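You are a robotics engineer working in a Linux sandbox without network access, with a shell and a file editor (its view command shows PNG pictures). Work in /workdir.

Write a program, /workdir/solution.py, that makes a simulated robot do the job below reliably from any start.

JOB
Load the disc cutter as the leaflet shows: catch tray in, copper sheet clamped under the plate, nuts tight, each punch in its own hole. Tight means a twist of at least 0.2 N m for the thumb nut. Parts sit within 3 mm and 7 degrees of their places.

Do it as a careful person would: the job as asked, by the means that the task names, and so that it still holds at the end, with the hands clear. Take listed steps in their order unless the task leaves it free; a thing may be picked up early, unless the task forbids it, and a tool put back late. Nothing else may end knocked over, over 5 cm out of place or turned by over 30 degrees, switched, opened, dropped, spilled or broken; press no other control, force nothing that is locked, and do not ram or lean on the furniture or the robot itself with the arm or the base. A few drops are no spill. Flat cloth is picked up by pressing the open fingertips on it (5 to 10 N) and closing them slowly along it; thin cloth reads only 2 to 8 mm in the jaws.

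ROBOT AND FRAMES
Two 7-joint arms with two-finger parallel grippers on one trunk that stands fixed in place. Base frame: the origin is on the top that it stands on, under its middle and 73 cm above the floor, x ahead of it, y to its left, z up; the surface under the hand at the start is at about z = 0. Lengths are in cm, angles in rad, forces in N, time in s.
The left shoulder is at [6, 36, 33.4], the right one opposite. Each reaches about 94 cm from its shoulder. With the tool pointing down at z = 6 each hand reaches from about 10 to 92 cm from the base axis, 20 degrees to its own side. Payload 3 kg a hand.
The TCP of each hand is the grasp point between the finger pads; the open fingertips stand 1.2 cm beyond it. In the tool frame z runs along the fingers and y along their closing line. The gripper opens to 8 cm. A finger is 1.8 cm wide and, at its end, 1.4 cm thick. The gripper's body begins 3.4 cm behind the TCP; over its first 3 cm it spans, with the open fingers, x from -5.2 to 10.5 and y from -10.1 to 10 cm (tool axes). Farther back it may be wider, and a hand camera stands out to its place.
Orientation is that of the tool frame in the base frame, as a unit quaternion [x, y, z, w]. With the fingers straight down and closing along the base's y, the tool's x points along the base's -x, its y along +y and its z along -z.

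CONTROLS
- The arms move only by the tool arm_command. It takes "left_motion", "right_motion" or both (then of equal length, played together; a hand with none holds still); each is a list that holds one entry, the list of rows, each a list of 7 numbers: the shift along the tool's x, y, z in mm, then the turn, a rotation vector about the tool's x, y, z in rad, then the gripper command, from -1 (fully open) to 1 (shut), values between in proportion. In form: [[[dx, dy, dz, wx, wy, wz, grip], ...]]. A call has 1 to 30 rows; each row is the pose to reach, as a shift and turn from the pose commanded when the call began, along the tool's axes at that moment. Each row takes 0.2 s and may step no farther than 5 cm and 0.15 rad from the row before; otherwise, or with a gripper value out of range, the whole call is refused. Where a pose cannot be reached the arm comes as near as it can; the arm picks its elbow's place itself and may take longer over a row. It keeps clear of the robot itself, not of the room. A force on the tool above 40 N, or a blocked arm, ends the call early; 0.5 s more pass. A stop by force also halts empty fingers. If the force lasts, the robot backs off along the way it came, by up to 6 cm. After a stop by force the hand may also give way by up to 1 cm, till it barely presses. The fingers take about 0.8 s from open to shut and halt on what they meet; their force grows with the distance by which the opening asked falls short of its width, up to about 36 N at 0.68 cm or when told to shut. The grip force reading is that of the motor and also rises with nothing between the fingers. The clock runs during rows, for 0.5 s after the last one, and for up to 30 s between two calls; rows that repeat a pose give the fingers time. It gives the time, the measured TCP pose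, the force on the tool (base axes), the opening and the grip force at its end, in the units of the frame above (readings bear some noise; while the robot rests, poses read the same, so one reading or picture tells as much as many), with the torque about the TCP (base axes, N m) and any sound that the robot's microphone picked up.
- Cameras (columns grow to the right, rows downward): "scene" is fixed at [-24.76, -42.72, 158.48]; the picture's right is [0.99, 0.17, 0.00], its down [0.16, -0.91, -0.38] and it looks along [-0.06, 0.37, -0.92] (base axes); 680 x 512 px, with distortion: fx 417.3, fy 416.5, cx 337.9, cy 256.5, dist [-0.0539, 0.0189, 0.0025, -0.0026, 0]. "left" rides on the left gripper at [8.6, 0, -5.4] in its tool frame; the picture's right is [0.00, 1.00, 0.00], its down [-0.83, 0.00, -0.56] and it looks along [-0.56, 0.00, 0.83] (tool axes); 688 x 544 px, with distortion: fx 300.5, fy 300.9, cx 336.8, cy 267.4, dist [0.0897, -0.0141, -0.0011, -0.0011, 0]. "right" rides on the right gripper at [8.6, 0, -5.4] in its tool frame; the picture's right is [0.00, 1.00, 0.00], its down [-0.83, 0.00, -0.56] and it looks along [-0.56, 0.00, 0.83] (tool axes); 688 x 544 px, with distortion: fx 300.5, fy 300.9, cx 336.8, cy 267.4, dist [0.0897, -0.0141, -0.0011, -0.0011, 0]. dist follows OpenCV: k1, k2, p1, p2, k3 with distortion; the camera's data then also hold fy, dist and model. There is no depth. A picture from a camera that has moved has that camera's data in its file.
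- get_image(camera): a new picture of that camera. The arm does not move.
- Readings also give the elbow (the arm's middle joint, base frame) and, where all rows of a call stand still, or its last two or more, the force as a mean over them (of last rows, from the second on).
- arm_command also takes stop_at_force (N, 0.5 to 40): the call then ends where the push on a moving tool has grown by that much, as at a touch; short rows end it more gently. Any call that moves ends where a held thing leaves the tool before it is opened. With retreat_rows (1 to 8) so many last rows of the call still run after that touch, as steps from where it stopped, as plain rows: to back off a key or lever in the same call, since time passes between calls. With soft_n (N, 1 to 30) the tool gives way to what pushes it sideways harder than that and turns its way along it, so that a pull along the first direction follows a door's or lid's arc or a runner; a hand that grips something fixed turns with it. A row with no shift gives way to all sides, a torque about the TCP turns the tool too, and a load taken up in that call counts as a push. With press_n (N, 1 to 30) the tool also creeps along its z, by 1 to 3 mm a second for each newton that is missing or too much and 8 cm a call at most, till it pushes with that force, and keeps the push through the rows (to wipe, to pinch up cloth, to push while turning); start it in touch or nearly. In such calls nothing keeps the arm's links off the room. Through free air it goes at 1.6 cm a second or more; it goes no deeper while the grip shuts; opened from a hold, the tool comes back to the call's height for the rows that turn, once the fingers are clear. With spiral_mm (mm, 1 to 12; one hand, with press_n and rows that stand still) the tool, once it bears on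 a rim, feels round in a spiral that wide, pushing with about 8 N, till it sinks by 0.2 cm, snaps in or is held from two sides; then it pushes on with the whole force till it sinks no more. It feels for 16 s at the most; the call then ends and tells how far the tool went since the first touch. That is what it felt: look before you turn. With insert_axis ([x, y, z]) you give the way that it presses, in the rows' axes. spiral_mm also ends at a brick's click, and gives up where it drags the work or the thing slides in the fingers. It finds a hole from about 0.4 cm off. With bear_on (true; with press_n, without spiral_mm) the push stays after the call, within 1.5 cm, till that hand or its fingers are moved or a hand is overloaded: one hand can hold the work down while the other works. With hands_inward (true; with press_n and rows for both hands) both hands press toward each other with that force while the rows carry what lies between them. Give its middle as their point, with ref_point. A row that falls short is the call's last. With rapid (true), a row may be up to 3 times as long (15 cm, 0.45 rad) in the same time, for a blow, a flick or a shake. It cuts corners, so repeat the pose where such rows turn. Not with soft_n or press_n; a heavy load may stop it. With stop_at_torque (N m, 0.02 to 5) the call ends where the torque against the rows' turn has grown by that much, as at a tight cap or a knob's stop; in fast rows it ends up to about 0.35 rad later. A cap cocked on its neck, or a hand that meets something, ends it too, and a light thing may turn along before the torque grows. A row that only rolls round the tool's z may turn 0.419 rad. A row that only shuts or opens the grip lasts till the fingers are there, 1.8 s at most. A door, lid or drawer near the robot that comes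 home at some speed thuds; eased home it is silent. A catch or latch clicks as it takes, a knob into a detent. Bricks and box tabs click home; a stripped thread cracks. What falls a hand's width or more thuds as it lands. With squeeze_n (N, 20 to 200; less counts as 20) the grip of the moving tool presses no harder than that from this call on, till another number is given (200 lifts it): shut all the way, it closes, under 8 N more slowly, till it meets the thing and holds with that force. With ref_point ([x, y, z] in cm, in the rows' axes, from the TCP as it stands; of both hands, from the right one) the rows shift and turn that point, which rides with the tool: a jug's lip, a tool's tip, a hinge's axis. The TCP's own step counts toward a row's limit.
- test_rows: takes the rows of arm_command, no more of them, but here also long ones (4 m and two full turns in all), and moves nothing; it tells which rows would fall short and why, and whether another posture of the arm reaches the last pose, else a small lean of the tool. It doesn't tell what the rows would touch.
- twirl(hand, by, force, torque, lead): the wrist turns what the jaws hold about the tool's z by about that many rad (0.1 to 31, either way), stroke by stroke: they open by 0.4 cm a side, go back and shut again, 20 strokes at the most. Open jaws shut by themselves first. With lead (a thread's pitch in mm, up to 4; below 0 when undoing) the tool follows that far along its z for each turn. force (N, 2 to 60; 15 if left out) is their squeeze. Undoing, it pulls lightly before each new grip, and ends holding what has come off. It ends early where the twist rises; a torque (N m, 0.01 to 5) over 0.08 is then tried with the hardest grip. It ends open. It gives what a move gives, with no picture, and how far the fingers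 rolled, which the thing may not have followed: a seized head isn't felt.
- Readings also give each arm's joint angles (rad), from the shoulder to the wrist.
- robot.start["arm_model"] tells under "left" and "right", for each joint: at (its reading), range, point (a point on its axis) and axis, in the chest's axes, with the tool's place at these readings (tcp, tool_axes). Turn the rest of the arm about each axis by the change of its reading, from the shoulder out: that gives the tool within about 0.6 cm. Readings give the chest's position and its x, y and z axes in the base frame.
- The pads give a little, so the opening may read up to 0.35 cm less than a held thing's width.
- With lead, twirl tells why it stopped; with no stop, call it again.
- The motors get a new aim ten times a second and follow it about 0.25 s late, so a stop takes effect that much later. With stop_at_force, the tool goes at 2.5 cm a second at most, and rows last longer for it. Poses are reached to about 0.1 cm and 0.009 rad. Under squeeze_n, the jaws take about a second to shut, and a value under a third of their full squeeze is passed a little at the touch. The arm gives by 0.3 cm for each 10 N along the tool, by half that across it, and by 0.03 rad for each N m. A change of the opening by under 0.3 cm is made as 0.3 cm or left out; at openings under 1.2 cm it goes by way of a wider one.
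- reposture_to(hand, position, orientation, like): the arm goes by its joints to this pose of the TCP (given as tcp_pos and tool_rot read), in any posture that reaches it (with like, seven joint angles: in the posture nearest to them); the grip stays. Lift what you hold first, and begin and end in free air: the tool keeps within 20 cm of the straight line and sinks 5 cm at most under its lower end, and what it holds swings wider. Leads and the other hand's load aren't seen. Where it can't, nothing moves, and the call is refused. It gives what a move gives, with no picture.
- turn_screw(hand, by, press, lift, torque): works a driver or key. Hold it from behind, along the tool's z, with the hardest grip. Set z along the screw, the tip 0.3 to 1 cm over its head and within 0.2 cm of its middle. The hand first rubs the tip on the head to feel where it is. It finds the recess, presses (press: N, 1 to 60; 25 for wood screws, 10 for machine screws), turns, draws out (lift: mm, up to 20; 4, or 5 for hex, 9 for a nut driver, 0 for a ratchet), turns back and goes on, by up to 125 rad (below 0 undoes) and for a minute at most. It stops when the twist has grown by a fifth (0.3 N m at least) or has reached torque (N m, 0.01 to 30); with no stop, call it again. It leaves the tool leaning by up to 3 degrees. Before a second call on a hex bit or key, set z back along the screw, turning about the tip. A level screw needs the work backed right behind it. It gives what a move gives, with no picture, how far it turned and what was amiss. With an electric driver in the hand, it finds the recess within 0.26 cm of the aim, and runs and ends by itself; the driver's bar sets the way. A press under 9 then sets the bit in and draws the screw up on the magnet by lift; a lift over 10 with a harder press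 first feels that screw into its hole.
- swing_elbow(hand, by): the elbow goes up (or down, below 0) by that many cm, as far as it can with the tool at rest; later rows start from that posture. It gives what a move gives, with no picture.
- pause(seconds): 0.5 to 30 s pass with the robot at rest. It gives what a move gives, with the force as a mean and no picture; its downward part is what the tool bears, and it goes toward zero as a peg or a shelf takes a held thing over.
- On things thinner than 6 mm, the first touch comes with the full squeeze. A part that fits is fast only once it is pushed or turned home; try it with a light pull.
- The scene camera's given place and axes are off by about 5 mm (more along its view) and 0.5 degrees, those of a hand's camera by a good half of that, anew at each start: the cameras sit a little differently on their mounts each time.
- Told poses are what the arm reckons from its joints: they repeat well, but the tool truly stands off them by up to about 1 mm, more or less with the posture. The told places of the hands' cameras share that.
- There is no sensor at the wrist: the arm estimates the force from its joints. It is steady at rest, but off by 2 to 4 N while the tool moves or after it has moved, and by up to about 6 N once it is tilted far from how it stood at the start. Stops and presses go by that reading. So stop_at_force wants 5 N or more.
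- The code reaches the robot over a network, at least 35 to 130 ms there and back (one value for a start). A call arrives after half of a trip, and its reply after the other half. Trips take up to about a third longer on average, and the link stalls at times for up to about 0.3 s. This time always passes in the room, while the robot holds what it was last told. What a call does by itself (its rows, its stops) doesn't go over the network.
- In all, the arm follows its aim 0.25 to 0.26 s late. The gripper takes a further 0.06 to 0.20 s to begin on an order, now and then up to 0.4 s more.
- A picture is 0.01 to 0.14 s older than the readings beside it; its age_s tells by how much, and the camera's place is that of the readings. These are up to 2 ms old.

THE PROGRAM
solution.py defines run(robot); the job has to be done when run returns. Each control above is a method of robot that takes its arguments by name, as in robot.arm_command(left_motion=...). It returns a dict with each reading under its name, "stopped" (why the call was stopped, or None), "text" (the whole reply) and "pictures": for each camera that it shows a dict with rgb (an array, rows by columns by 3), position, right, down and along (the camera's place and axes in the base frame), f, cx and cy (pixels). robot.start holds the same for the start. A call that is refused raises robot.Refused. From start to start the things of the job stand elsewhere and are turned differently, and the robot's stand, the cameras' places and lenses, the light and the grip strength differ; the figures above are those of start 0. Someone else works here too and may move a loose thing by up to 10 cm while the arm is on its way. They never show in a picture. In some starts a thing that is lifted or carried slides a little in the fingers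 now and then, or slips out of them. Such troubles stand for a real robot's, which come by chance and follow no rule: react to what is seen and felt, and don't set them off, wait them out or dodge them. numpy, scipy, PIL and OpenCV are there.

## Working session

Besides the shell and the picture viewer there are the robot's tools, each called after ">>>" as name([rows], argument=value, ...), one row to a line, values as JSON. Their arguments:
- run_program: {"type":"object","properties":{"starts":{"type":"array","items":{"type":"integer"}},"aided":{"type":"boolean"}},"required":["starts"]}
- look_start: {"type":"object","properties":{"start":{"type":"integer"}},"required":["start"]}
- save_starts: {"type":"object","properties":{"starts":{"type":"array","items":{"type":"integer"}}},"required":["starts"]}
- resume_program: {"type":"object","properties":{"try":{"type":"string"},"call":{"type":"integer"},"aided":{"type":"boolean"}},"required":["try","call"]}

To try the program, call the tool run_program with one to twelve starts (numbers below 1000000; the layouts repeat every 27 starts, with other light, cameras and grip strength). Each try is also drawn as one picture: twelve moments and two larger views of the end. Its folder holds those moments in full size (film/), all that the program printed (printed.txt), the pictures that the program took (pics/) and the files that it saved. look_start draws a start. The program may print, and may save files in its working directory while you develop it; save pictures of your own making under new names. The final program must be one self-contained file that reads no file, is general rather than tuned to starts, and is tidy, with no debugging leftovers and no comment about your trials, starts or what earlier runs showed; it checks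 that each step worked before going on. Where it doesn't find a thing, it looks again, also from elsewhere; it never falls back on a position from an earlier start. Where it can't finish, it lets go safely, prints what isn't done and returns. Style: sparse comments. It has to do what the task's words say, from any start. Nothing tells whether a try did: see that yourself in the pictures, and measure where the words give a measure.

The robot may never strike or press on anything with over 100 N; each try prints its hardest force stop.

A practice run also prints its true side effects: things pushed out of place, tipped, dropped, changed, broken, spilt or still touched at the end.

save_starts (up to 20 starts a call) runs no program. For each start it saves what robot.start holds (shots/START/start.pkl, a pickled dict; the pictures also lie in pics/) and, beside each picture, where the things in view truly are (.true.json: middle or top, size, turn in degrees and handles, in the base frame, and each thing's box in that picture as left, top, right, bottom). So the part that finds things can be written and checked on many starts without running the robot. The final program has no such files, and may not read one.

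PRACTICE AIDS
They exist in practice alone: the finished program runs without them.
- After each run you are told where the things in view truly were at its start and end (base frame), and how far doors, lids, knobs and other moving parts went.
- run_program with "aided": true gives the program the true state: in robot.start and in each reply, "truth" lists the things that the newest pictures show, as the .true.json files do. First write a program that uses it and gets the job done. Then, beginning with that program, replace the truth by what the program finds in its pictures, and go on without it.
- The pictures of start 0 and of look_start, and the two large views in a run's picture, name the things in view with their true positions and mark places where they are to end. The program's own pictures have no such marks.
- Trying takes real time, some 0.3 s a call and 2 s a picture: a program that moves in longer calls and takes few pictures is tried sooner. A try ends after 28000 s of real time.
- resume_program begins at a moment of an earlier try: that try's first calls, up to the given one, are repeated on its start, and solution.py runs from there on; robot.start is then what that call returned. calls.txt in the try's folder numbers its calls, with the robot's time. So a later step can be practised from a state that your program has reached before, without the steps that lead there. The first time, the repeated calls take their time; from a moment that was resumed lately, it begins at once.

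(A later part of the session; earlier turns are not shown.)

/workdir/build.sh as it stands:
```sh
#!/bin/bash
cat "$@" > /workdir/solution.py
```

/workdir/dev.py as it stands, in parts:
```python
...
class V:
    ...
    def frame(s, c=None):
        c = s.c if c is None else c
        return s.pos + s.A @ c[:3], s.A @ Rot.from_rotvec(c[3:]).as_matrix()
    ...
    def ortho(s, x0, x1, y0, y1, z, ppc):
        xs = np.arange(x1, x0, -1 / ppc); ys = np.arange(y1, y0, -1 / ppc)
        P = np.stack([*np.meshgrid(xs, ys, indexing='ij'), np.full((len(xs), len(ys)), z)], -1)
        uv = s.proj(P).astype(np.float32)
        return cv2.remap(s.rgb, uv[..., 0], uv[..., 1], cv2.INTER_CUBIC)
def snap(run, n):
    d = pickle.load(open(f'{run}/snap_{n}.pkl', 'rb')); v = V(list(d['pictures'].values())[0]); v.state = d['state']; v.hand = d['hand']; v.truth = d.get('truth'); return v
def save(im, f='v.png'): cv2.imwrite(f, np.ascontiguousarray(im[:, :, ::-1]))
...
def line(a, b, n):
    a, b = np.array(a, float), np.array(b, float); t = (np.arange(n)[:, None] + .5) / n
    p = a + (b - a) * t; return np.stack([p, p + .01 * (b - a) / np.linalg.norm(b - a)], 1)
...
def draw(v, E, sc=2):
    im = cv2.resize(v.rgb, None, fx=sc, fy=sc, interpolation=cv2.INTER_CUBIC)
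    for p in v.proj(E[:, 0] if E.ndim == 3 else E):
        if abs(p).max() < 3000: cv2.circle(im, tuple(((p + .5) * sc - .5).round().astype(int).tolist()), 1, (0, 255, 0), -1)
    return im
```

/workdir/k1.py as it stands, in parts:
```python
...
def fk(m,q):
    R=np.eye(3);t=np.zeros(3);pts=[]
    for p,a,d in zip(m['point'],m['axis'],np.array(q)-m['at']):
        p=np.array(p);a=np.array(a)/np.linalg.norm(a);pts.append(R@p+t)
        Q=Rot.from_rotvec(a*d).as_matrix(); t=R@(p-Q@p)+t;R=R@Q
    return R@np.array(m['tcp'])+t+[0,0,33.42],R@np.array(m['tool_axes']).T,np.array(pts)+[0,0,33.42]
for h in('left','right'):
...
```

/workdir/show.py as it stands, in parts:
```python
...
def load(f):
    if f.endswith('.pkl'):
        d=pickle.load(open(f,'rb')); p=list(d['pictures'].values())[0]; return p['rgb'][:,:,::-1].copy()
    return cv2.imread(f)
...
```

View /workdir/v.png

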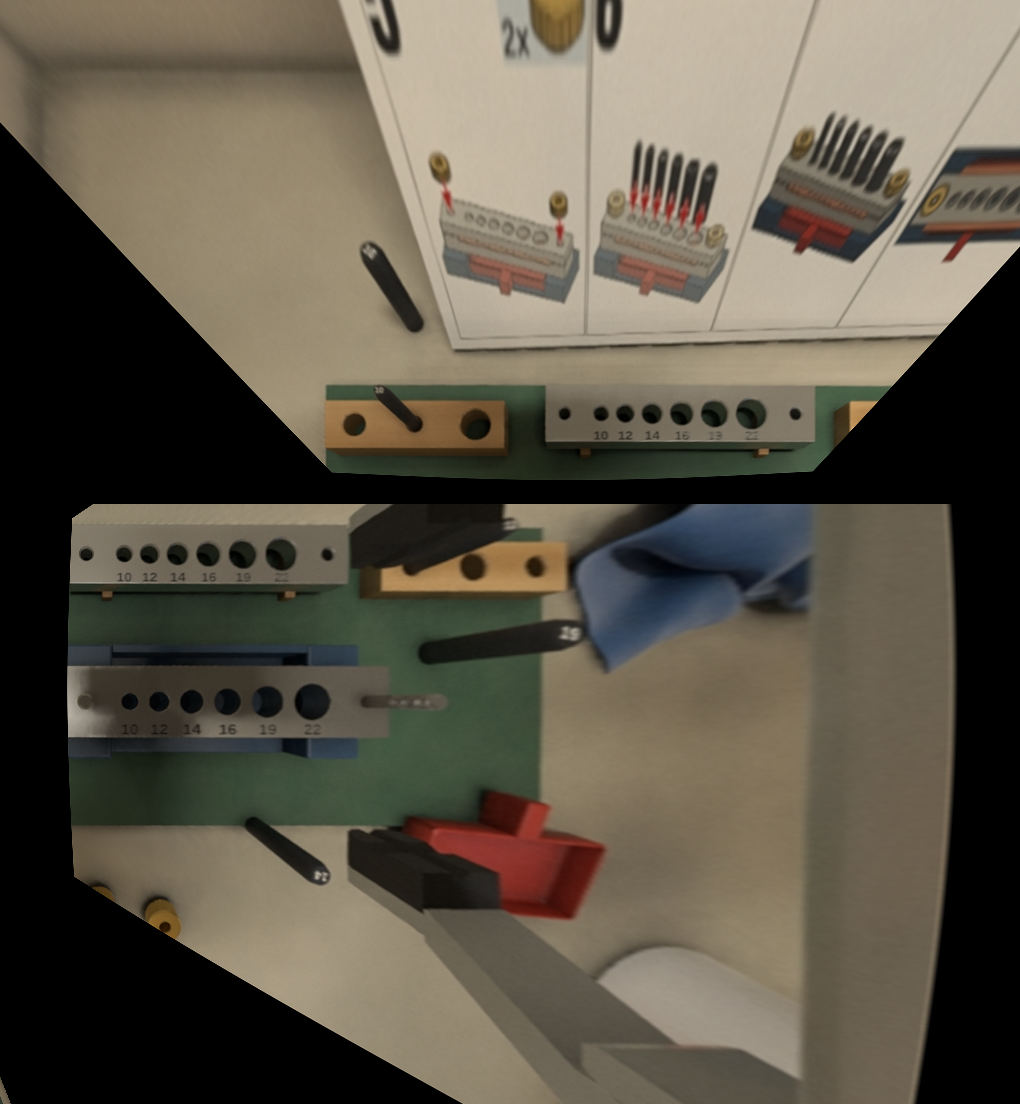

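```bash
cd /workdir
cat > g5.py <<'E'
from dev import *
R='runs/005_start3'
c=pickle.load(open('c3.pkl','rb'))
def box(x0,x1,y0,y1,z0,z1):
    P=np.array([[x,y,z] for x in(x0,x1) for y in(y0,y1) for z in(z0,z1)],float)
    return np.concatenate([line(P[i],P[j],12)[:,0] for i in range(8) for j in range(i) if bin(i^j).count('1')==1])
ims=[]
for n in('h0','h1','h2'):
    v=snap(R,n);v.c=c;s=v.state
    T=Rot.from_quat(s['right_tool_rot']).as_matrix()
    E=np.concatenate([box(-2,2,-10,10,-6.4,-3.4),box(-5.2,-2,-2,2,-7.4,-3.4)])@T.T+s['right_tcp_pos']
    ims.append(draw(v,E,3)[800:1632,0:620][::-1,::-1])
v=snap(R,'b3');v.c=c
o=v.ortho(-12,20,-46,47,0,20)
save(np.vstack([np.hstack(ims),o[:,:1860]])[:,:])
E
python3 g5.py; python3 -c "
import cv2;a=cv2.imread('/workdir/v.png');cv2.imwrite('/workdir/v.png',cv2.resize(a,None,fx=.7,fy=.7,interpolation=cv2.INTER_AREA))"
```

```text
(no output)
```

View /workdir/v.png

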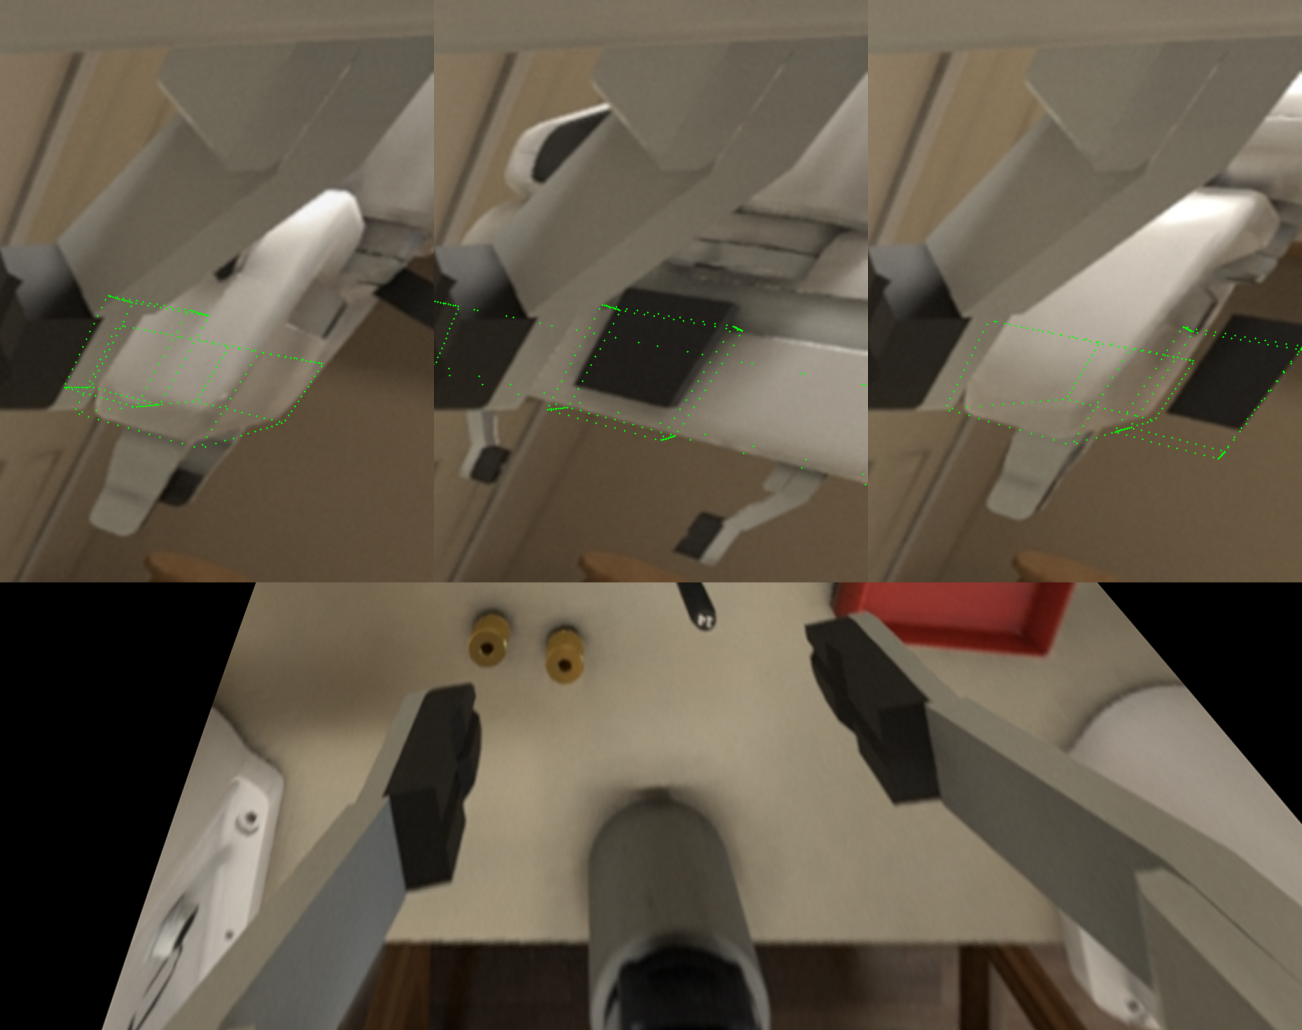

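```bash
cd /workdir; mkdir -p src; cat > src/a_head.py <<'E'
"""Loads a disc cutter: catch tray, copper sheet, guide plate, two thumb nuts and six punches.

Lengths are in cm. Every part is found with the hand cameras, and each grasp is chosen with a
model of the arms and of what stands on the bench.
"""
import math

import cv2
import numpy as np
from scipy import ndimage
from scipy.optimize import least_squares
from scipy.spatial.transform import Rotation

HANDS = ('left', 'right')
X, Y, Z = np.eye(3)

# The cutter's frame: origin on the bench under the base, x toward the back stop, y toward the small holes.
BOARD_TOP, SLOT_FLOOR, DIE_TOP, STUD_TOP = 0.9, 1.2, 5.1, 8.0
SHEET_TOP, PLATE_TOP = 5.2, 6.4
STUD_Y = 8.6
HOLE_Y = {1.0: 5.9, 1.2: 4.1, 1.4: 2.1, 1.6: -0.1, 1.9: -2.55, 2.2: -5.3}
PUNCH_LENGTH, NUT_RADIUS, NUT_HEIGHT = 5.2, 1.3, 1.5
TAB_X = -4.75
FINGERTIP = 1.2


class Trouble(Exception):
    """A step did not come off; the caller may look again and retry."""


# ---------------------------------------------------------------- geometry

def turn(axis, degrees):
    return Rotation.from_rotvec(np.asarray(axis, float) * math.radians(degrees)).as_matrix()


def unit(v):
    return np.asarray(v, float) / max(np.linalg.norm(v), 1e-9)


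def pose(position=(0, 0, 0), axes=None):
    T = np.eye(4)
    T[:3, 3] = position
    if axes is not None:
        T[:3, :3] = axes
    return T


def apply(T, points):
    return np.asarray(points, float) @ T[:3, :3].T + T[:3, 3]


def inverse(T):
    return pose(-T[:3, :3].T @ T[:3, 3], T[:3, :3].T)


def moved(T, shift):
    return pose(T[:3, 3] + shift, T[:3, :3])


def rotvec(R):
    return Rotation.from_matrix(R).as_rotvec()


def heading(T):
    return math.degrees(math.atan2(T[1, 0], T[0, 0]))


def tilt_of(T):
    return math.degrees(math.acos(np.clip(T[2, 2], -1, 1)))


def upright(T):
    return pose(T[:3, 3], turn(Z, heading(T)))


def axes_about(z):
    """Axes whose z is the given direction, reached from the vertical by the shortest turn."""
    z = unit(z)
    hinge = np.cross(Z, z)
    return turn(unit(hinge) if hinge.any() else X, math.degrees(math.acos(np.clip(z[2], -1, 1))))


def tool_axes(yaw, lean=0.0):
    """Fingers down with the camera facing along yaw; a positive lean lifts the camera's side."""
    return turn(Z, yaw) @ turn(Y, lean) @ np.diag([-1.0, 1.0, -1.0])


def box_surface(low, high, step):
    ticks = [np.linspace(a, b, max(2, math.ceil((b - a) / step) + 1)) for a, b in zip(low, high)]
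    grid = np.stack(np.meshgrid(*ticks, indexing='ij'), -1).reshape(-1, 3)
    return grid[(np.isclose(grid, low) | np.isclose(grid, high)).any(1)]


class Solid:
    """A box, or a cylinder along z, given by its bounds in a frame."""

    def __init__(self, T, low, high, round_=False):
        low, high = np.array(low, float), np.array(high, float)
        self.T, self.half, self.round = T @ pose((low + high) / 2), (high - low) / 2, round_

    def distance(self, points):
        local = np.abs((points - self.T[:3, 3]) @ self.T[:3, :3])
        if self.round:
            d = np.stack([np.hypot(local[..., 0], local[..., 1]) - self.half[0], local[..., 2] - self.half[2]], -1)
        else:
            d = local - self.half
        return np.linalg.norm(np.maximum(d, 0), axis=-1) + np.minimum(d.max(-1), 0)

    def surface(self, step=0.7):
        points = box_surface(-self.half, self.half, step)
        if self.round:
            radius = np.maximum(np.hypot(points[:, 0], points[:, 1]), self.half[0])
            points[:, :2] *= (self.half[0] / radius)[:, None]
        return apply(self.T, points)


def rod(T, radius, z0, z1):
    return Solid(T, (-radius, -radius, z0), (radius, radius, z1), True)


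def gap(points, solids, radii=0.0):
    """Least distance from each set of points (..., n, 3), taken as spheres, to the solids."""
    least = np.full(points.shape[:-2], 20.0)
    flat = points.reshape(-1, 3)
    middle, spread = (flat.min(0) + flat.max(0)) / 2, np.linalg.norm(np.ptp(flat, axis=0)) / 2
    for solid in solids:
        if solid.distance(middle) - spread - np.max(radii) < 6:
            least = np.minimum(least, (solid.distance(points) - radii).min(-1))
    return least

E
cat > src/b_arm.py <<'E'

# ---------------------------------------------------------------- the arms

HAND_BODY = np.concatenate([box_surface(*bounds) for bounds in (
    ((-2.1, -10.2, -5.0), (2.1, 10.2, -3.4), 0.9),
    ((-3.2, -10.4, -12.5), (3.2, 10.4, -6.0), 1.7),
    ((-5.3, -1.9, -8.5), (-2.0, 1.9, -4.2), 1.1),
    ((6.9, -2.0, -9.5), (11.3, 2.0, -4.2), 1.1),
    ((3.2, -1.2, -12.0), (9.0, 1.2, -8.0), 2.0))])
FINGER = np.concatenate([box_surface(*bounds) for bounds in (
    ((-0.9, 0.0, -0.7), (0.9, 1.45, FINGERTIP), 0.5),
    ((-1.0, 0.3, -2.0), (1.0, 2.1, -0.7), 0.7),
    ((-1.1, 0.3, -3.4), (1.1, 2.7, -2.0), 0.8))])


def finger_points(width):
    one = FINGER + Y * width / 2
    return np.concatenate([one, one * [1, -1, 1]])


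def hand_points(width):
    return np.concatenate([HAND_BODY, finger_points(width)])


class Chain:
    """Kinematics of one arm, for many postures at once."""

    RADII = np.array([6.5, 6.3, 6.3, 6.0, 5.5, 5.0, 5.0, 5.3, 5.3, 5.0, 4.8])

    def __init__(self, model, chest):
        self.at = np.array(model['at'])
        self.low, self.high = np.array(model['range']).T
        self.point = apply(chest, model['point'])
        self.axis = np.array([chest[:3, :3] @ unit(a) for a in model['axis']])
        self.tool = chest @ pose(model['tcp'], Rotation.from_matrix(np.array(model['tool_axes']).T).as_matrix())
        self.shoulder = self.point[0]

    def forward(self, q):
        """Tool poses, and a point on and the direction of each joint's axis."""
        T = np.tile(np.eye(4), (len(q), 1, 1))
        points, axes = [], []
        for i, (point, axis) in enumerate(zip(self.point, self.axis)):
            points.append(T[:, :3, :3] @ point + T[:, :3, 3])
            axes.append(T[:, :3, :3] @ axis)
            step = np.tile(np.eye(4), (len(q), 1, 1))
            step[:, :3, :3] = Rotation.from_rotvec(np.outer(q[:, i] - self.at[i], axis)).as_matrix()
            step[:, :3, 3] = point - step[:, :3, :3] @ point
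            T = T @ step
        return T @ self.tool, np.stack(points, 1), np.stack(axes, 1)

    def solve(self, goals, q, hold_elbow=False, rounds=14):
        """Postures for the goals from first guesses q, and the room left to the joints' ends (< 0: no way)."""
        q = np.array(q, float)
        middle = (self.low[6] + self.high[6]) / 2
        for _ in range(rounds):
            T, points, axes = self.forward(q)
            error = np.c_[(goals[:, :3, 3] - T[:, :3, 3]) / 30, rotvec(goals[:, :3, :3] @ T[:, :3, :3].swapaxes(1, 2))]
            J = np.concatenate([np.cross(axes, T[:, None, :3, 3] - points) / 30, axes], 2)
            if hold_elbow:
                J[:, 2] = 0
            step = (J @ np.linalg.solve(J.swapaxes(1, 2) @ J + 1e-3 * np.eye(6), error[..., None]))[..., 0]
            q += step / np.maximum(np.abs(step).max(1, keepdims=True) / 0.5, 1)
            if hold_elbow:
                q[:, 6] = (q[:, 6] - middle + np.pi) % (2 * np.pi) - np.pi + middle
        room = np.minimum(q - self.low, self.high - q) * [1, 1, 1, 2, 1, 1, 1]
        return q, np.where(np.linalg.norm(error, axis=1) < 0.003, room.min(1), -1)

    def guess(self, goals, twist):
        """Elbow-up postures facing the goals, with the upper arm's joint set to twist."""
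        reach = goals[:, :3, 3] - 20 * goals[:, :3, 2] - self.shoulder
        facing = np.arctan2(reach[:, 1], reach[:, 0]) * np.sign(self.axis[0, 2])
        q = np.tile([0, 0.05, 0, 2.4, 0, 0.7, 0], (len(goals), 1))
        q[:, 2] = twist
        q[:, 0] = facing - q[:, 2]
        T, _, axes = self.forward(q)
        a, b = T[:, :3, 1], goals[:, :3, 1]
        q[:, 6] = np.arctan2((np.cross(a, b) * axes[:, 6]).sum(1), (a * b).sum(1))
        return q

    def spheres(self, q):
        """Tool poses, and the centres of spheres that cover the links from the upper arm to the flange."""
        _, p, a = found = self.forward(q)
        back = -found[0][:, :3, 2]
        fore = p[:, 4] - p[:, 3]
        return found[0], np.stack([
            (p[:, 1] + 2 * p[:, 2]) / 3, p[:, 3] + 6.5 * a[:, 3], p[:, 3] - 6.5 * a[:, 3], p[:, 3] + 0.35 * fore,
            p[:, 3] + 0.65 * fore, p[:, 4] + 7 * a[:, 5], p[:, 4] - 7 * a[:, 5], p[:, 4], p[:, 6] + 14 * back,
            p[:, 6] + 7 * back, p[:, 6] + 2 * back], 1)

E
cat > k2.py <<'E'
exec(open('src/a_head.py').read()+open('src/b_arm.py').read())
import pickle,time
st=pickle.load(open('shots/3/start.pkl','rb'))
chest=pose(st['chest position'],np.array(st['chest axes']).T)
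print(len(HAND_BODY),len(FINGER))
for h,s in(('left',1),('right',-1)):
    ch=Chain(st['arm_model'][h],chest)
    G=np.array([pose((33,4*s,10),tool_axes(y*-s,l)) for l in(0,45,-35) for y in range(-180,180,30)])
    for tw in(0,.45,.9):
        t=time.time();q,room=ch.solve(G,ch.guess(G,tw),True);print(h,tw,room.round(1).tolist(),round(time.time()-t,3))
print(ch.forward(q[:1])[1].round(1),ch.forward(q[:1])[0].round(1))
ch=Chain(st['arm_model']['left'],chest)
for q in([0.435, -0.88, -0.056, 2.889, 0.435, 0.787, -0.595],[0.757, -0.562, -0.342, 2.772, -0.23, 0.929, 0.257]):
    print((ch.spheres(np.array([q]))[1][0,:,1]+ch.RADII).round(1))
for z in(1.5,5,10,16):
    G=np.array([pose((6+r,36,z),tool_axes(0,l)) for l in(0,15,30) for r in range(18,34,2)])
    print(z,ch.solve(G,ch.guess(G,0),True)[1].round(2).reshape(3,-1).tolist())
E
python3 k2.py
```

```text
816 180
left 0 [0.7, 0.7, 0.3, -0.2, 0.2, 0.7, 0.7, 0.7, 0.7, 0.7, 0.7, 0.7, 0.7, 0.3, -0.4, 0.7, 0.9, 1.2, 1.3, 1.3, 1.3, 1.3, 1.4, 1.0, 0.9, 0.7, 0.4, 0.2, -0.0, -0.1, -0.2, 0.0, -0.1, 0.8, 0.9, 1.1] 0.006
left 0.45 [0.7, 0.7, 0.4, -0.1, 0.0, 0.6, 0.7, 0.7, 0.7, 0.7, 0.7, 0.7, 0.7, 0.3, -0.4, 0.7, 0.9, 1.2, 1.3, 1.2, 1.2, 1.3, 1.4, 1.0, 1.0, 0.8, 0.6, 0.3, 0.1, -0.1, -0.2, -0.1, -0.1, 0.8, 0.8, 1.1] 0.006
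left 0.9 [0.8, 0.8, 0.6, 0.1, -0.2, 0.4, 0.8, 0.8, 0.8, 0.8, 0.8, 0.8, 0.7, 0.4, -0.4, 0.8, 0.9, 1.2, 1.1, 1.0, 1.0, 1.1, 1.2, 1.0, 1.2, 1.0, 0.8, 0.5, 0.2, -0.1, -0.2, -0.2, -0.1, 0.8, 0.8, 1.0] 0.006
right 0 [0.7, 0.7, 0.3, -0.2, 0.2, 0.7, 0.7, 0.7, 0.7, 0.7, 0.7, 0.7, 0.8, 0.3, -0.4, 0.7, 0.9, 1.2, 1.3, 1.3, 1.3, 1.3, 1.4, 1.0, 0.9, 0.7, 0.4, 0.2, -0.0, -0.1, -0.2, 0.0, -0.1, 0.8, 0.9, 1.1] 0.006
right 0.45 [0.7, 0.7, 0.4, -0.1, 0.0, 0.6, 0.7, 0.7, 0.7, 0.7, 0.7, 0.7, 0.7, 0.3, -0.4, 0.7, 0.9, 1.2, 1.3, 1.2, 1.2, 1.3, 1.4, 1.0, 1.0, 0.8, 0.6, 0.3, 0.1, -0.1, -0.2, -0.1, -0.1, 0.8, 0.8, 1.1] 0.006
right 0.9 [0.8, 0.8, 0.6, 0.1, -0.2, 0.4, 0.8, 0.8, 0.8, 0.8, 0.8, 0.8, 0.7, 0.4, -0.4, 0.8, 0.9, 1.2, 1.1, 1.0, 1.0, 1.1, 1.2, 1.0, 1.2, 1.0, 0.8, 0.5, 0.2, -0.1, -0.2, -0.2, -0.1, 0.8, 0.8, 1.0] 0.006
[[[  6.  -36.   33.4]
  [  6.  -36.   33.4]
  [ 12.5 -36.7  64.3]
  [ 18.3 -30.9  63.3]
  [ 29.7 -12.2  30.7]
  [ 29.7 -12.2  30.7]
  [ 33.   -4.   20. ]]] [[[ 1. -0.  0. 33.]
  [-0. -1. -0. -4.]
  [ 0. -0. -1. 10.]
  [ 0.  0.  0.  1.]]]
[49.3 56.8 44.8 45.1 40.1 40.5 28.  34.5 35.4 32.  29.5]
[50.2 57.1 45.6 44.6 38.5 37.2 25.7 31.8 26.8 26.5 26.4]
1.5 [[-0.42, -0.33, -0.24, -0.15, -0.04, 0.06, 0.17, 0.28], [-0.22, -0.11, -0.0, 0.11, 0.22, 0.33, 0.45, 0.57], [0.1, 0.21, 0.32, 0.44, 0.56, 0.68, 0.8, 0.92]]
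5 [[-0.58, -0.48, -0.37, -0.26, -0.15, -0.03, 0.08, 0.2], [-0.32, -0.2, -0.09, 0.03, 0.15, 0.27, 0.39, 0.51], [0.02, 0.14, 0.26, 0.38, 0.5, 0.62, 0.75, 0.87]]
10 [[-0.76, -0.62, -0.49, -0.36, -0.24, -0.11, 0.01, 0.13], [-0.39, -0.27, -0.15, -0.02, 0.1, 0.22, 0.35, 0.47], [-0.03, 0.09, 0.21, 0.34, 0.46, 0.59, 0.71, 0.84]]
16 [[-0.74, -0.61, -0.48, -0.35, -0.23, -0.11, 0.01, 0.13], [-0.35, -0.23, -0.11, 0.01, 0.13, 0.25, 0.37, 0.49], [0.0, 0.12, 0.24, 0.36, 0.49, 0.61, 0.74, 0.86]]
```

```bash
cd /workdir; cat > e3.py <<'E'

def run(robot):
    st = robot.start
    chest = pose(st['chest position'], np.array(st['chest axes']).T)
    ch = {h: Chain(st['arm_model'][h], chest) for h in HANDS}
    def rep(r, h, G, tag):
        T = pose(r[h + '_tcp_pos'], Rotation.from_quat(r[h + '_tool_rot']).as_matrix())
        print(tag, 't', r['time_s'], 'err', (T[:3, 3] - G[:3, 3]).round(2), rotvec(T[:3, :3] @ G[:3, :3].T).round(3), r['stopped'], r[h + '_contact_force'], r[h + '_width'])
    def go(h, G, tw):
        q, room = ch[h].solve(G[None], ch[h].guess(G[None], tw), True)
        try:
            r = robot.reposture_to(hand=h, position=G[:3, 3].tolist(), orientation=Rotation.from_matrix(G[:3, :3]).as_quat().tolist(), like=q[0].tolist())
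        except robot.Refused as e:
            print('refused', room, e); return
        rep(r, h, G, 'repo'); print('   dq', (r[h + '_joint angles'] - q[0]).round(2), room.round(2)); return r
    r = go('right', pose((35, -45, 38), tool_axes(0)), 0); print(r['text'][-400:])
    G = pose((33, 4, 16), tool_axes(-90)); go('left', G, .45)
    for i in range(3): rep(robot.pause(seconds=.5), 'left', G, 'pause')
    for d in ([.05, 0, 0], [0, .1, 0], [0, 0, 3], [3, 3, 0], [-.05, 0, 0]):
        G = G @ pose(d); rep(robot.arm_command(left_motion=[[[*(10 * np.array(d)).tolist(), 0, 0, 0, -1]]]), 'left', G, f'row {d}')
        rep(robot.arm_command(left_motion=[[[0, 0, 0, 0, 0, 0, -1]]]), 'left', G, '  still')
        rep(robot.pause(seconds=1), 'left', G, '  pause')
    go('left', pose((33, 4, 16), tool_axes(-200)), .45)
    go('left', pose((33, 4, 16), tool_axes(30)), .45)
    go('left', pose((22, -19, 14), tool_axes(0)), .9)
    go('left', pose((15, -15, 14), tool_axes(-180)), .9)
    go('left', pose((15, -15, 14), tool_axes(-90)), 0)
    go('left', pose((42, 38, 40), tool_axes(0)), 0)
    go('right', pose((10, 20, 10), tool_axes(90)), .9)
    go('right', pose((9, 17, 10), tool_axes(180)), .9)
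    go('right', pose((9, 17, 10), tool_axes(180)), .45)
    go('right', pose((9, 17, 10), tool_axes(90)), 0)
    go('right', pose((19, 24, 10), tool_axes(90)), .45)
E
./build.sh src/a_head.py src/b_arm.py e3.py
```

```text
(no output)
```

>>> run_program(starts=[3], aided=true)

```text
start 3: the program ran to its end; ended at 50 s after 31 calls; force stops 0; side effects: none; picture: runs/006_start3/film.png
truly, at the start (base frame, cm): catch tray middle [21.9, -19.0, 1.6], turned 84.0 degrees; copper sheet middle [29.0, 24.1, 2.2], turned -90.0 degrees; guide plate middle [44.1, 4.1, 2.3], turned -90.0 degrees; ten millimetre punch middle [43.6, 24.1, 3.5], turned -90.0 degrees; twelve millimetre punch middle [43.6, -11.3, 3.5], turned -90.0 degrees; fourteen millimetre punch middle [23.7, -0.7, 3.5], turned 76.0 degrees; sixteen millimetre punch middle [53.3, 25.4, 2.6], turned -131.0 degrees; nineteen millimetre punch middle [37.5, -14.7, 3.5], turned -101.0 degrees; twenty-two millimetre punch middle [40.1, 36.5, 2.6], turned 143.0 degrees; thumb nut middle [17.1, 11.7, 0.8], turned 137.0 degrees; thumb nut middle [16.0, 6.6, 0.8], turned -102.0 degrees; leaflet middle [61.0, 1.3, 13.3], turned -88.0 degrees; disc cutter base middle [33.6, 4.1, 4.5], turned -90.0 degrees; green work board middle [35.6, 4.1, 1.2], turned -90.0 degrees; blue cloth middle [45.1, -41.9, 1.6], its own corners [[49.8, -51.9, 0.5], [44.6, -42.2, 0.1], [36.0, -30.8, 0.1], [51.8, -43.8, 0.1]], 26% lying open
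truly, at the end (base frame, cm): catch tray middle [21.9, -19.0, 1.6], turned 84.0 degrees; copper sheet middle [29.0, 24.1, 2.2], turned -90.0 degrees; guide plate middle [44.1, 4.1, 2.3], turned -90.0 degrees; ten millimetre punch middle [43.6, 24.1, 3.5], turned -90.0 degrees; twelve millimetre punch middle [43.6, -11.3, 3.5], turned -90.0 degrees; fourteen millimetre punch middle [23.7, -0.7, 3.5], turned 76.0 degrees; sixteen millimetre punch middle [53.3, 25.4, 2.6], turned -131.0 degrees; nineteen millimetre punch middle [37.5, -14.7, 3.5], turned -101.0 degrees; twenty-two millimetre punch middle [40.1, 36.5, 2.6], turned 143.0 degrees; thumb nut middle [17.1, 11.7, 0.8], turned 137.0 degrees; thumb nut middle [16.0, 6.6, 0.8], turned -102.0 degrees; disc cutter base middle [33.6, 4.1, 4.5], turned -90.0 degrees; green work board middle [35.6, 4.1, 1.2], turned -90.0 degrees
0.003 -0.   ] None [1.0, -1.3, -0.9] 8.0
  pause t 10.2 err [-0.02 -0.07 -0.04] [ 0.    -0.003 -0.   ] None [0.7, -1.1, -1.1] 8.0
row [0, 0.1, 0] t 11.0 err [-0.02 -0.04 -0.04] [ 0.    -0.003 -0.   ] None [0.1, -1.2, -1.2] 8.0
  still t 11.8 err [-0.02 -0.04 -0.03] [ 0.    -0.003 -0.   ] None [0.0, -1.2, -1.2] 8.0
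  pause t 13.3 err [-0.02 -0.04 -0.03] [ 0.    -0.003 -0.   ] None [-0.2, -1.1, -1.3] 8.0
row [0, 0, 3] t 14.1 err [ 0.02  0.03 -0.01] [ 0.    -0.003 -0.   ] None [-0.2, -0.9, -0.6] 8.0
  still t 14.9 err [-0.05  0.01 -0.02] [ 0.    -0.003 -0.   ] None [0.3, -0.6, -0.5] 8.0
  pause t 16.5 err [-0.05  0.02 -0.02] [ 0.    -0.003 -0.   ] None [0.3, -0.5, -0.6] 8.0
row [3, 3, 0] t 17.2 err [ 0.03 -0.   -0.03] [-0.001 -0.001 -0.003] None [-1.5, -1.4, -2.4] 8.0
  still t 18.0 err [-0.01 -0.02 -0.03] [ 0.    -0.003 -0.   ] None [-1.6, -1.7, -2.2] 8.0
  pause t 19.6 err [ 0.   -0.02 -0.03] [ 0.    -0.003 -0.   ] None [-1.6, -1.5, -2.2] 8.0
row [-0.05, 0, 0] t 20.4 err [-0.01  0.03 -0.03] [ 0.    -0.003 -0.   ] None [-1.7, -1.5, -2.4] 8.0
  still t 21.1 err [ 0.    0.03 -0.03] [ 0.    -0.003 -0.   ] None [-1.6, -1.6, -2.5] 8.0
  pause t 22.7 err [-0.01  0.03 -0.03] [ 0.    -0.003 -0.   ] None [-1.5, -1.5, -2.3] 8.0
repo t 26.0 err [0.   0.02 0.02] [ 0.002 -0.    -0.003] None [0.5, -1.2, -1.1] 8.0
   dq [ 0.05 -0.   -0.04  0.   -0.01  0.    0.01] [0.75]
repo t 32.2 err [ 0.04  0.04 -0.03] [-0.002 -0.001  0.005] None [0.2, -0.8, -1.2] 8.0
   dq [-0.  0.  0.  0.  0. -0.  0.] [0.72]
repo t 33.9 err [-0.08 -0.03  0.02] [ 0.004 -0.002 -0.004] None [0.1, -0.3, -2.0] 8.0
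   dq [ 0.03 -0.02 -0.03  0.    0.03 -0.01 -0.02] [0.37]
repo t 38.9 err [ 0.03 -0.04 -0.01] [0.002 0.    0.002] None [0.3, -0.9, -1.1] 8.0
   dq [-0.  0.  0. -0. -0.  0.  0.] [1.22]
repo t 41.3 err [-0.06  0.   -0.06] [ 0.003  0.    -0.001] None [0.2, 0.5, -2.4] 8.0
   dq [-0.03  0.    0.04 -0.   -0.02  0.    0.01] [1.15]
repo t 44.4 err [-0.02  0.02 -0.04] [0.002 0.    0.002] None [0.1, -1.9, -1.8] 8.0
   dq [ 0.  0. -0.  0. -0. -0.  0.] [1.09]
refused [1.06828236] it found no way there; nothing moved
refused [1.15450341] it found no way there; nothing moved
refused [1.10772912] it found no way there; nothing moved
repo t 48.3 err [-0.01 -0.02  0.  ] [-0.    -0.003 -0.006] None [0.5, -0.1, 0.4] 8.0
   dq [ 0.02 -0.   -0.02  0.    0.   -0.    0.  ] [1.08]
repo t 50.4 err [ 0.    0.05 -0.04] [-0.004  0.001 -0.003] None [-0.4, 0.6, 0.7] 8.0
   dq [ 0.    0.   -0.   -0.01  0.    0.01 -0.  ] [1.14]
```

```bash
cd /workdir; cat runs/006_start3/printed.txt | cut -c1-260
```

```text
repo t 2.2 err [-0.07  0.    0.  ] [-0.004 -0.004  0.   ] None [0.3, 0.3, -0.3] 8.0
   dq [ 0.01 -0.01 -0.01  0.   -0.01 -0.    0.01] [0.74]
ht_tool_rot: [0.0, 1.0, -0.002, 0.002]
right_contact_force: [0.3, 0.3, -0.3]
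right_ft_torque: [0.18, -0.08, -0.07]
right_width: 8.0
right_finger_force: 0.0
right_joint angles: [-0.29, -0.833, -0.009, 2.669, -0.009, 1.3, -0.295]
right_elbow: [-11.09, -31.0, 60.8]
chest position: [-0.01, 0.0, 33.42]
chest axes: [[1.0, -0.0002, 0.0], [0.0002, 1.0, 0.0], [0.0, 0.0, 1.0]]
head pan, tilt: [0.026, 1.115]
repo t 3.9 err [-0.09 -0.01  0.01] [ 0.007 -0.004 -0.001] None [1.4, -0.8, -0.8] 8.0
   dq [ 0.02 -0.   -0.02 -0.   -0.01  0.    0.01] [0.74]
pause t 5.0 err [-0.02 -0.02 -0.04] [ 0.    -0.003 -0.   ] None [0.8, -1.1, -0.9] 8.0
pause t 6.0 err [-0.02 -0.02 -0.04] [ 0.    -0.003 -0.   ] None [1.0, -1.2, -1.1] 8.0
pause t 7.1 err [-0.02 -0.02 -0.04] [ 0.    -0.003 -0.   ] None [0.7, -1.2, -0.9] 8.0
row [0.05, 0, 0] t 7.9 err [-0.02 -0.07 -0.04] [ 0.    -0.003 -0.   ] None [0.7, -1.0, -1.1] 8.0
  still t 8.7 err [-0.02 -0.07 -0.04] [ 0.    -0.003 -0.   ] None [1.0, -1.3, -0.9] 8.0
  pause t 10.2 err [-0.02 -0.07 -0.04] [ 0.    -0.003 -0.   ] None [0.7, -1.1, -1.1] 8.0
row [0, 0.1, 0] t 11.0 err [-0.02 -0.04 -0.04] [ 0.    -0.003 -0.   ] None [0.1, -1.2, -1.2] 8.0
  still t 11.8 err [-0.02 -0.04 -0.03] [ 0.    -0.003 -0.   ] None [0.0, -1.2, -1.2] 8.0
  pause t 13.3 err [-0.02 -0.04 -0.03] [ 0.    -0.003 -0.   ] None [-0.2, -1.1, -1.3] 8.0
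row [0, 0, 3] t 14.1 err [ 0.02  0.03 -0.01] [ 0.    -0.003 -0.   ] None [-0.2, -0.9, -0.6] 8.0
  still t 14.9 err [-0.05  0.01 -0.02] [ 0.    -0.003 -0.   ] None [0.3, -0.6, -0.5] 8.0
  pause t 16.5 err [-0.05  0.02 -0.02] [ 0.    -0.003 -0.   ] None [0.3, -0.5, -0.6] 8.0
row [3, 3, 0] t 17.2 err [ 0.03 -0.   -0.03] [-0.001 -0.001 -0.003] None [-1.5, -1.4, -2.4] 8.0
  still t 18.0 err [-0.01 -0.02 -0.03] [ 0.    -0.003 -0.   ] None [-1.6, -1.7, -2.2] 8.0
  pause t 19.6 err [ 0.   -0.02 -0.03] [ 0.    -0.003 -0.   ] None [-1.6, -1.5, -2.2] 8.0
row [-0.05, 0, 0] t 20.4 err [-0.01  0.03 -0.03] [ 0.    -0.003 -0.   ] None [-1.7, -1.5, -2.4] 8.0
  still t 21.1 err [ 0.    0.03 -0.03] [ 0.    -0.003 -0.   ] None [-1.6, -1.6, -2.5] 8.0
  pause t 22.7 err [-0.01  0.03 -0.03] [ 0.    -0.003 -0.   ] None [-1.5, -1.5, -2.3] 8.0
repo t 26.0 err [0.   0.02 0.02] [ 0.002 -0.    -0.003] None [0.5, -1.2, -1.1] 8.0
   dq [ 0.05 -0.   -0.04  0.   -0.01  0.    0.01] [0.75]
repo t 32.2 err [ 0.04  0.04 -0.03] [-0.002 -0.001  0.005] None [0.2, -0.8, -1.2] 8.0
   dq [-0.  0.  0.  0.  0. -0.  0.] [0.72]
repo t 33.9 err [-0.08 -0.03  0.02] [ 0.004 -0.002 -0.004] None [0.1, -0.3, -2.0] 8.0
   dq [ 0.03 -0.02 -0.03  0.    0.03 -0.01 -0.02] [0.37]
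repo t 38.9 err [ 0.03 -0.04 -0.01] [0.002 0.    0.002] None [0.3, -0.9, -1.1] 8.0
   dq [-0.  0.  0. -0. -0.  0.  0.] [1.22]
repo t 41.3 err [-0.06  0.   -0.06] [ 0.003  0.    -0.001] None [0.2, 0.5, -2.4] 8.0
   dq [-0.03  0.    0.04 -0.   -0.02  0.    0.01] [1.15]
repo t 44.4 err [-0.02  0.02 -0.04] [0.002 0.    0.002] None [0.1, -1.9, -1.8] 8.0
   dq [ 0.  0. -0.  0. -0. -0.  0.] [1.09]
refused [1.06828236] it found no way there; nothing moved
refused [1.15450341] it found no way there; nothing moved
refused [1.10772912] it found no way there; nothing moved
repo t 48.3 err [-0.01 -0.02  0.  ] [-0.    -0.003 -0.006] None [0.5, -0.1, 0.4] 8.0
   dq [ 0.02 -0.   -0.02  0.    0.   -0.    0.  ] [1.08]
repo t 50.4 err [ 0.    0.05 -0.04] [-0.004  0.001 -0.003] None [-0.4, 0.6, 0.7] 8.0
   dq [ 0.    0.   -0.   -0.01  0.    0.01 -0.  ] [1.14]
```

```bash
cd /workdir
cat > e4.py <<'E'

def run(robot):
    import re
    st = robot.start
    chest = pose(st['chest position'], np.array(st['chest axes']).T)
    ch = {h: Chain(st['arm_model'][h], chest) for h in HANDS}
    def go(h, G, tw):
        q, room = ch[h].solve(G[None], ch[h].guess(G[None], tw), True)
        try:
            r = robot.reposture_to(hand=h, position=G[:3, 3].tolist(), orientation=Rotation.from_matrix(G[:3, :3]).as_quat().tolist(), like=q[0].tolist())
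        except robot.Refused as e:
            print('refused', G[:3, 3], tw, room, e); return
        return r
    def probe(h, G, d):
        v = G[:3, :3].T @ np.array(d, float) * 10
        r = robot.test_rows(**{h + '_motion': [[[*(v * (i + 1) / 20).tolist(), 0, 0, 0, -1] for i in range(20)]]})
        m = re.search(r'row (\d+)', r['text'])
        print('  ', h, G[:3, 3], d, 'first short at', None if not m else G[:3, 3] + np.array(d) * int(m[1]) / 20, re.sub(r'row [\d, ]+\(', '(', r['text'])[22:190])
    for tw in (0, 1.4):
        print('left twist', tw, go('left', pose((42, 38, 40), tool_axes(0)), tw)['left_joint angles'])
        for yaw, rt in ((90, .45), (180, .45), (45, .45), (90, .9)):
            G = pose((20, 10, 9), tool_axes(yaw)); print('yaw', yaw, rt)
            if go('right', G, rt):
                probe('right', G, (-14, 16, 0)); probe('right', G, (-14, 16, -8)); probe('right', G, (-20, 0, -4)); probe('right', G, (0, 25, 0))
    print('repo')
    for p, y, tw in (((10, 20, 10), 90, .45), ((10, 20, 10), 90, .9), ((9, 17, 10), 180, .45), ((9, 17, 10), 135, .45), ((20, 33, 10), 180, .45), ((9, 17, 10), 45, .45)):
        go('right', pose((22, 10, 14), tool_axes(y)), tw)
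        print(p, y, tw, bool(go('right', pose(p, tool_axes(y)), tw)))
E
./build.sh src/a_head.py src/b_arm.py e4.py
```

```text
(no output)
```

>>> run_program(starts=[13], aided=true)

```text
start 13: the program ran to its end; ended at 46 s after 54 calls; force stops 0; side effects: none; picture: runs/007_start13/film.png
truly, at the start (base frame, cm): catch tray middle [25.3, -11.4, 1.8], turned -90.0 degrees; copper sheet middle [24.0, 29.1, 2.2], turned -90.0 degrees; guide plate middle [39.1, 9.1, 2.3], turned -90.0 degrees; ten millimetre punch middle [38.6, 29.1, 3.5], turned -90.0 degrees; twelve millimetre punch middle [38.6, -6.3, 3.5], turned -90.0 degrees; fourteen millimetre punch middle [33.0, -18.3, 3.5], turned 148.0 degrees; sixteen millimetre punch middle [34.1, 44.4, 2.6], turned 154.0 degrees; nineteen millimetre punch middle [52.6, -19.6, 2.6], turned 51.0 degrees; twenty-two millimetre punch middle [50.9, 33.4, 2.6], turned 60.0 degrees; thumb nut middle [34.6, 35.6, 1.7], turned 77.0 degrees; thumb nut middle [53.3, 40.6, 0.8], turned -29.0 degrees; leaflet middle [54.5, 6.8, 13.3], turned -91.0 degrees; disc cutter base middle [28.6, 9.1, 4.5], turned -90.0 degrees; green work board middle [30.6, 9.1, 1.2], turned -90.0 degrees
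truly, at the end (base frame, cm): catch tray middle [25.3, -11.4, 1.8], turned -90.0 degrees; copper sheet middle [24.0, 29.1, 2.2], turned -90.0 degrees; guide plate middle [39.1, 9.1, 2.3], turned -90.0 degrees; ten millimetre punch middle [38.6, 29.1, 3.5], turned -90.0 degrees; twelve millimetre punch middle [38.6, -6.3, 3.5], turned -90.0 degrees; fourteen millimetre punch middle [33.0, -18.3, 3.5], turned 148.0 degrees; sixteen millimetre punch middle [34.1, 44.4, 2.6], turned 154.0 degrees; twenty-two millimetre punch middle [50.9, 33.4, 2.6], turned 60.0 degrees; thumb nut middle [34.6, 35.6, 1.7], turned 77.0 degrees; thumb nut middle [53.3, 40.6, 0.8], turned -29.0 degrees; disc cutter base middle [28.6, 9.1, 4.5], turned -90.0 degrees; green work board middle [30.6, 9.1, 1.2], turned -90.0 degrees
9 cm and 0.0 rad; no clear posture reaches the last pose from here; it does with the tool turned by [-0.
   right [20. 10.  9.] (0, 25, 0) first short at [20.   23.75  9.  ] short: (row 11: the arm would meet the other arm; short by 1.2 cm and 0.0 rad; no clear posture reaches the last pose from here; it does with the tool turned by [0.367,
yaw 45 0.45
   right [20. 10.  9.] (-14, 16, 0) first short at [13. 18.  9.] short: (row 10: the arm would meet the robot's body; short by 0.5 cm and 0.0 rad; no clear posture reaches the last pose from here)
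   right [20. 10.  9.] (-14, 16, -8) first short at [13. 18.  5.] short: (row 10: the arm would meet the robot's body; short by 0.6 cm and 0.0 rad; no clear posture reaches the last pose from here)
   right [20. 10.  9.] (-20, 0, -4) first short at [ 8.  10.   6.6] short: (row 12: the arm would meet the robot's body; short by 1.0 cm and 0.0 rad; no clear posture reaches the last pose from here; it does with the tool turned by [-0.
   right [20. 10.  9.] (0, 25, 0) first short at [20.   21.25  9.  ] short: (row 9: the arm would meet the robot's body; short by 0.5 cm and 0.0 rad; no clear posture reaches the last pose from here)
yaw 90 0.9
   right [20. 10.  9.] (-14, 16, 0) first short at [10.9 20.4  9. ] short: (row 13: the arm would meet the other arm; short by 0.9 cm and 0.0 rad; no clear posture reaches the last pose from here)
   right [20. 10.  9.] (-14, 16, -8) first short at [10.2 21.2  3.4] short: (row 14: the arm would meet the robot's body; short by 0.6 cm and 0.0 rad; no clear posture reaches the last pose from here)
   right [20. 10.  9.] (-20, 0, -4) first short at [ 2.  10.   5.4] short: (row 18: the arm would meet the robot's body; short by 1.0 cm and 0.0 rad; no clear posture reaches the last pose from here; it does with the tool turned by [-0.
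   right [20. 10.  9.] (0, 25, 0) first short at [20.   23.75  9.  ] short: (row 11: the arm would meet the other arm; short by 1.3 cm and 0.0 rad; no clear posture reaches the last pose from here)
repo
refused [10. 20. 10.] 0.45 [1.16194447] it found no way there; nothing moved
(10, 20, 10) 90 0.45 False
refused [10. 20. 10.] 0.9 [1.06805886] it found no way there; nothing moved
(10, 20, 10) 90 0.9 False
refused [ 9. 17. 10.] 0.45 [1.10889044] it found no way there; nothing moved
(9, 17, 10) 180 0.45 False
(9, 17, 10) 135 0.45 True
refused [20. 33. 10.] 0.45 [0.903433] it found no way there; nothing moved
(20, 33, 10) 180 0.45 False
(9, 17, 10) 45 0.45 True
```

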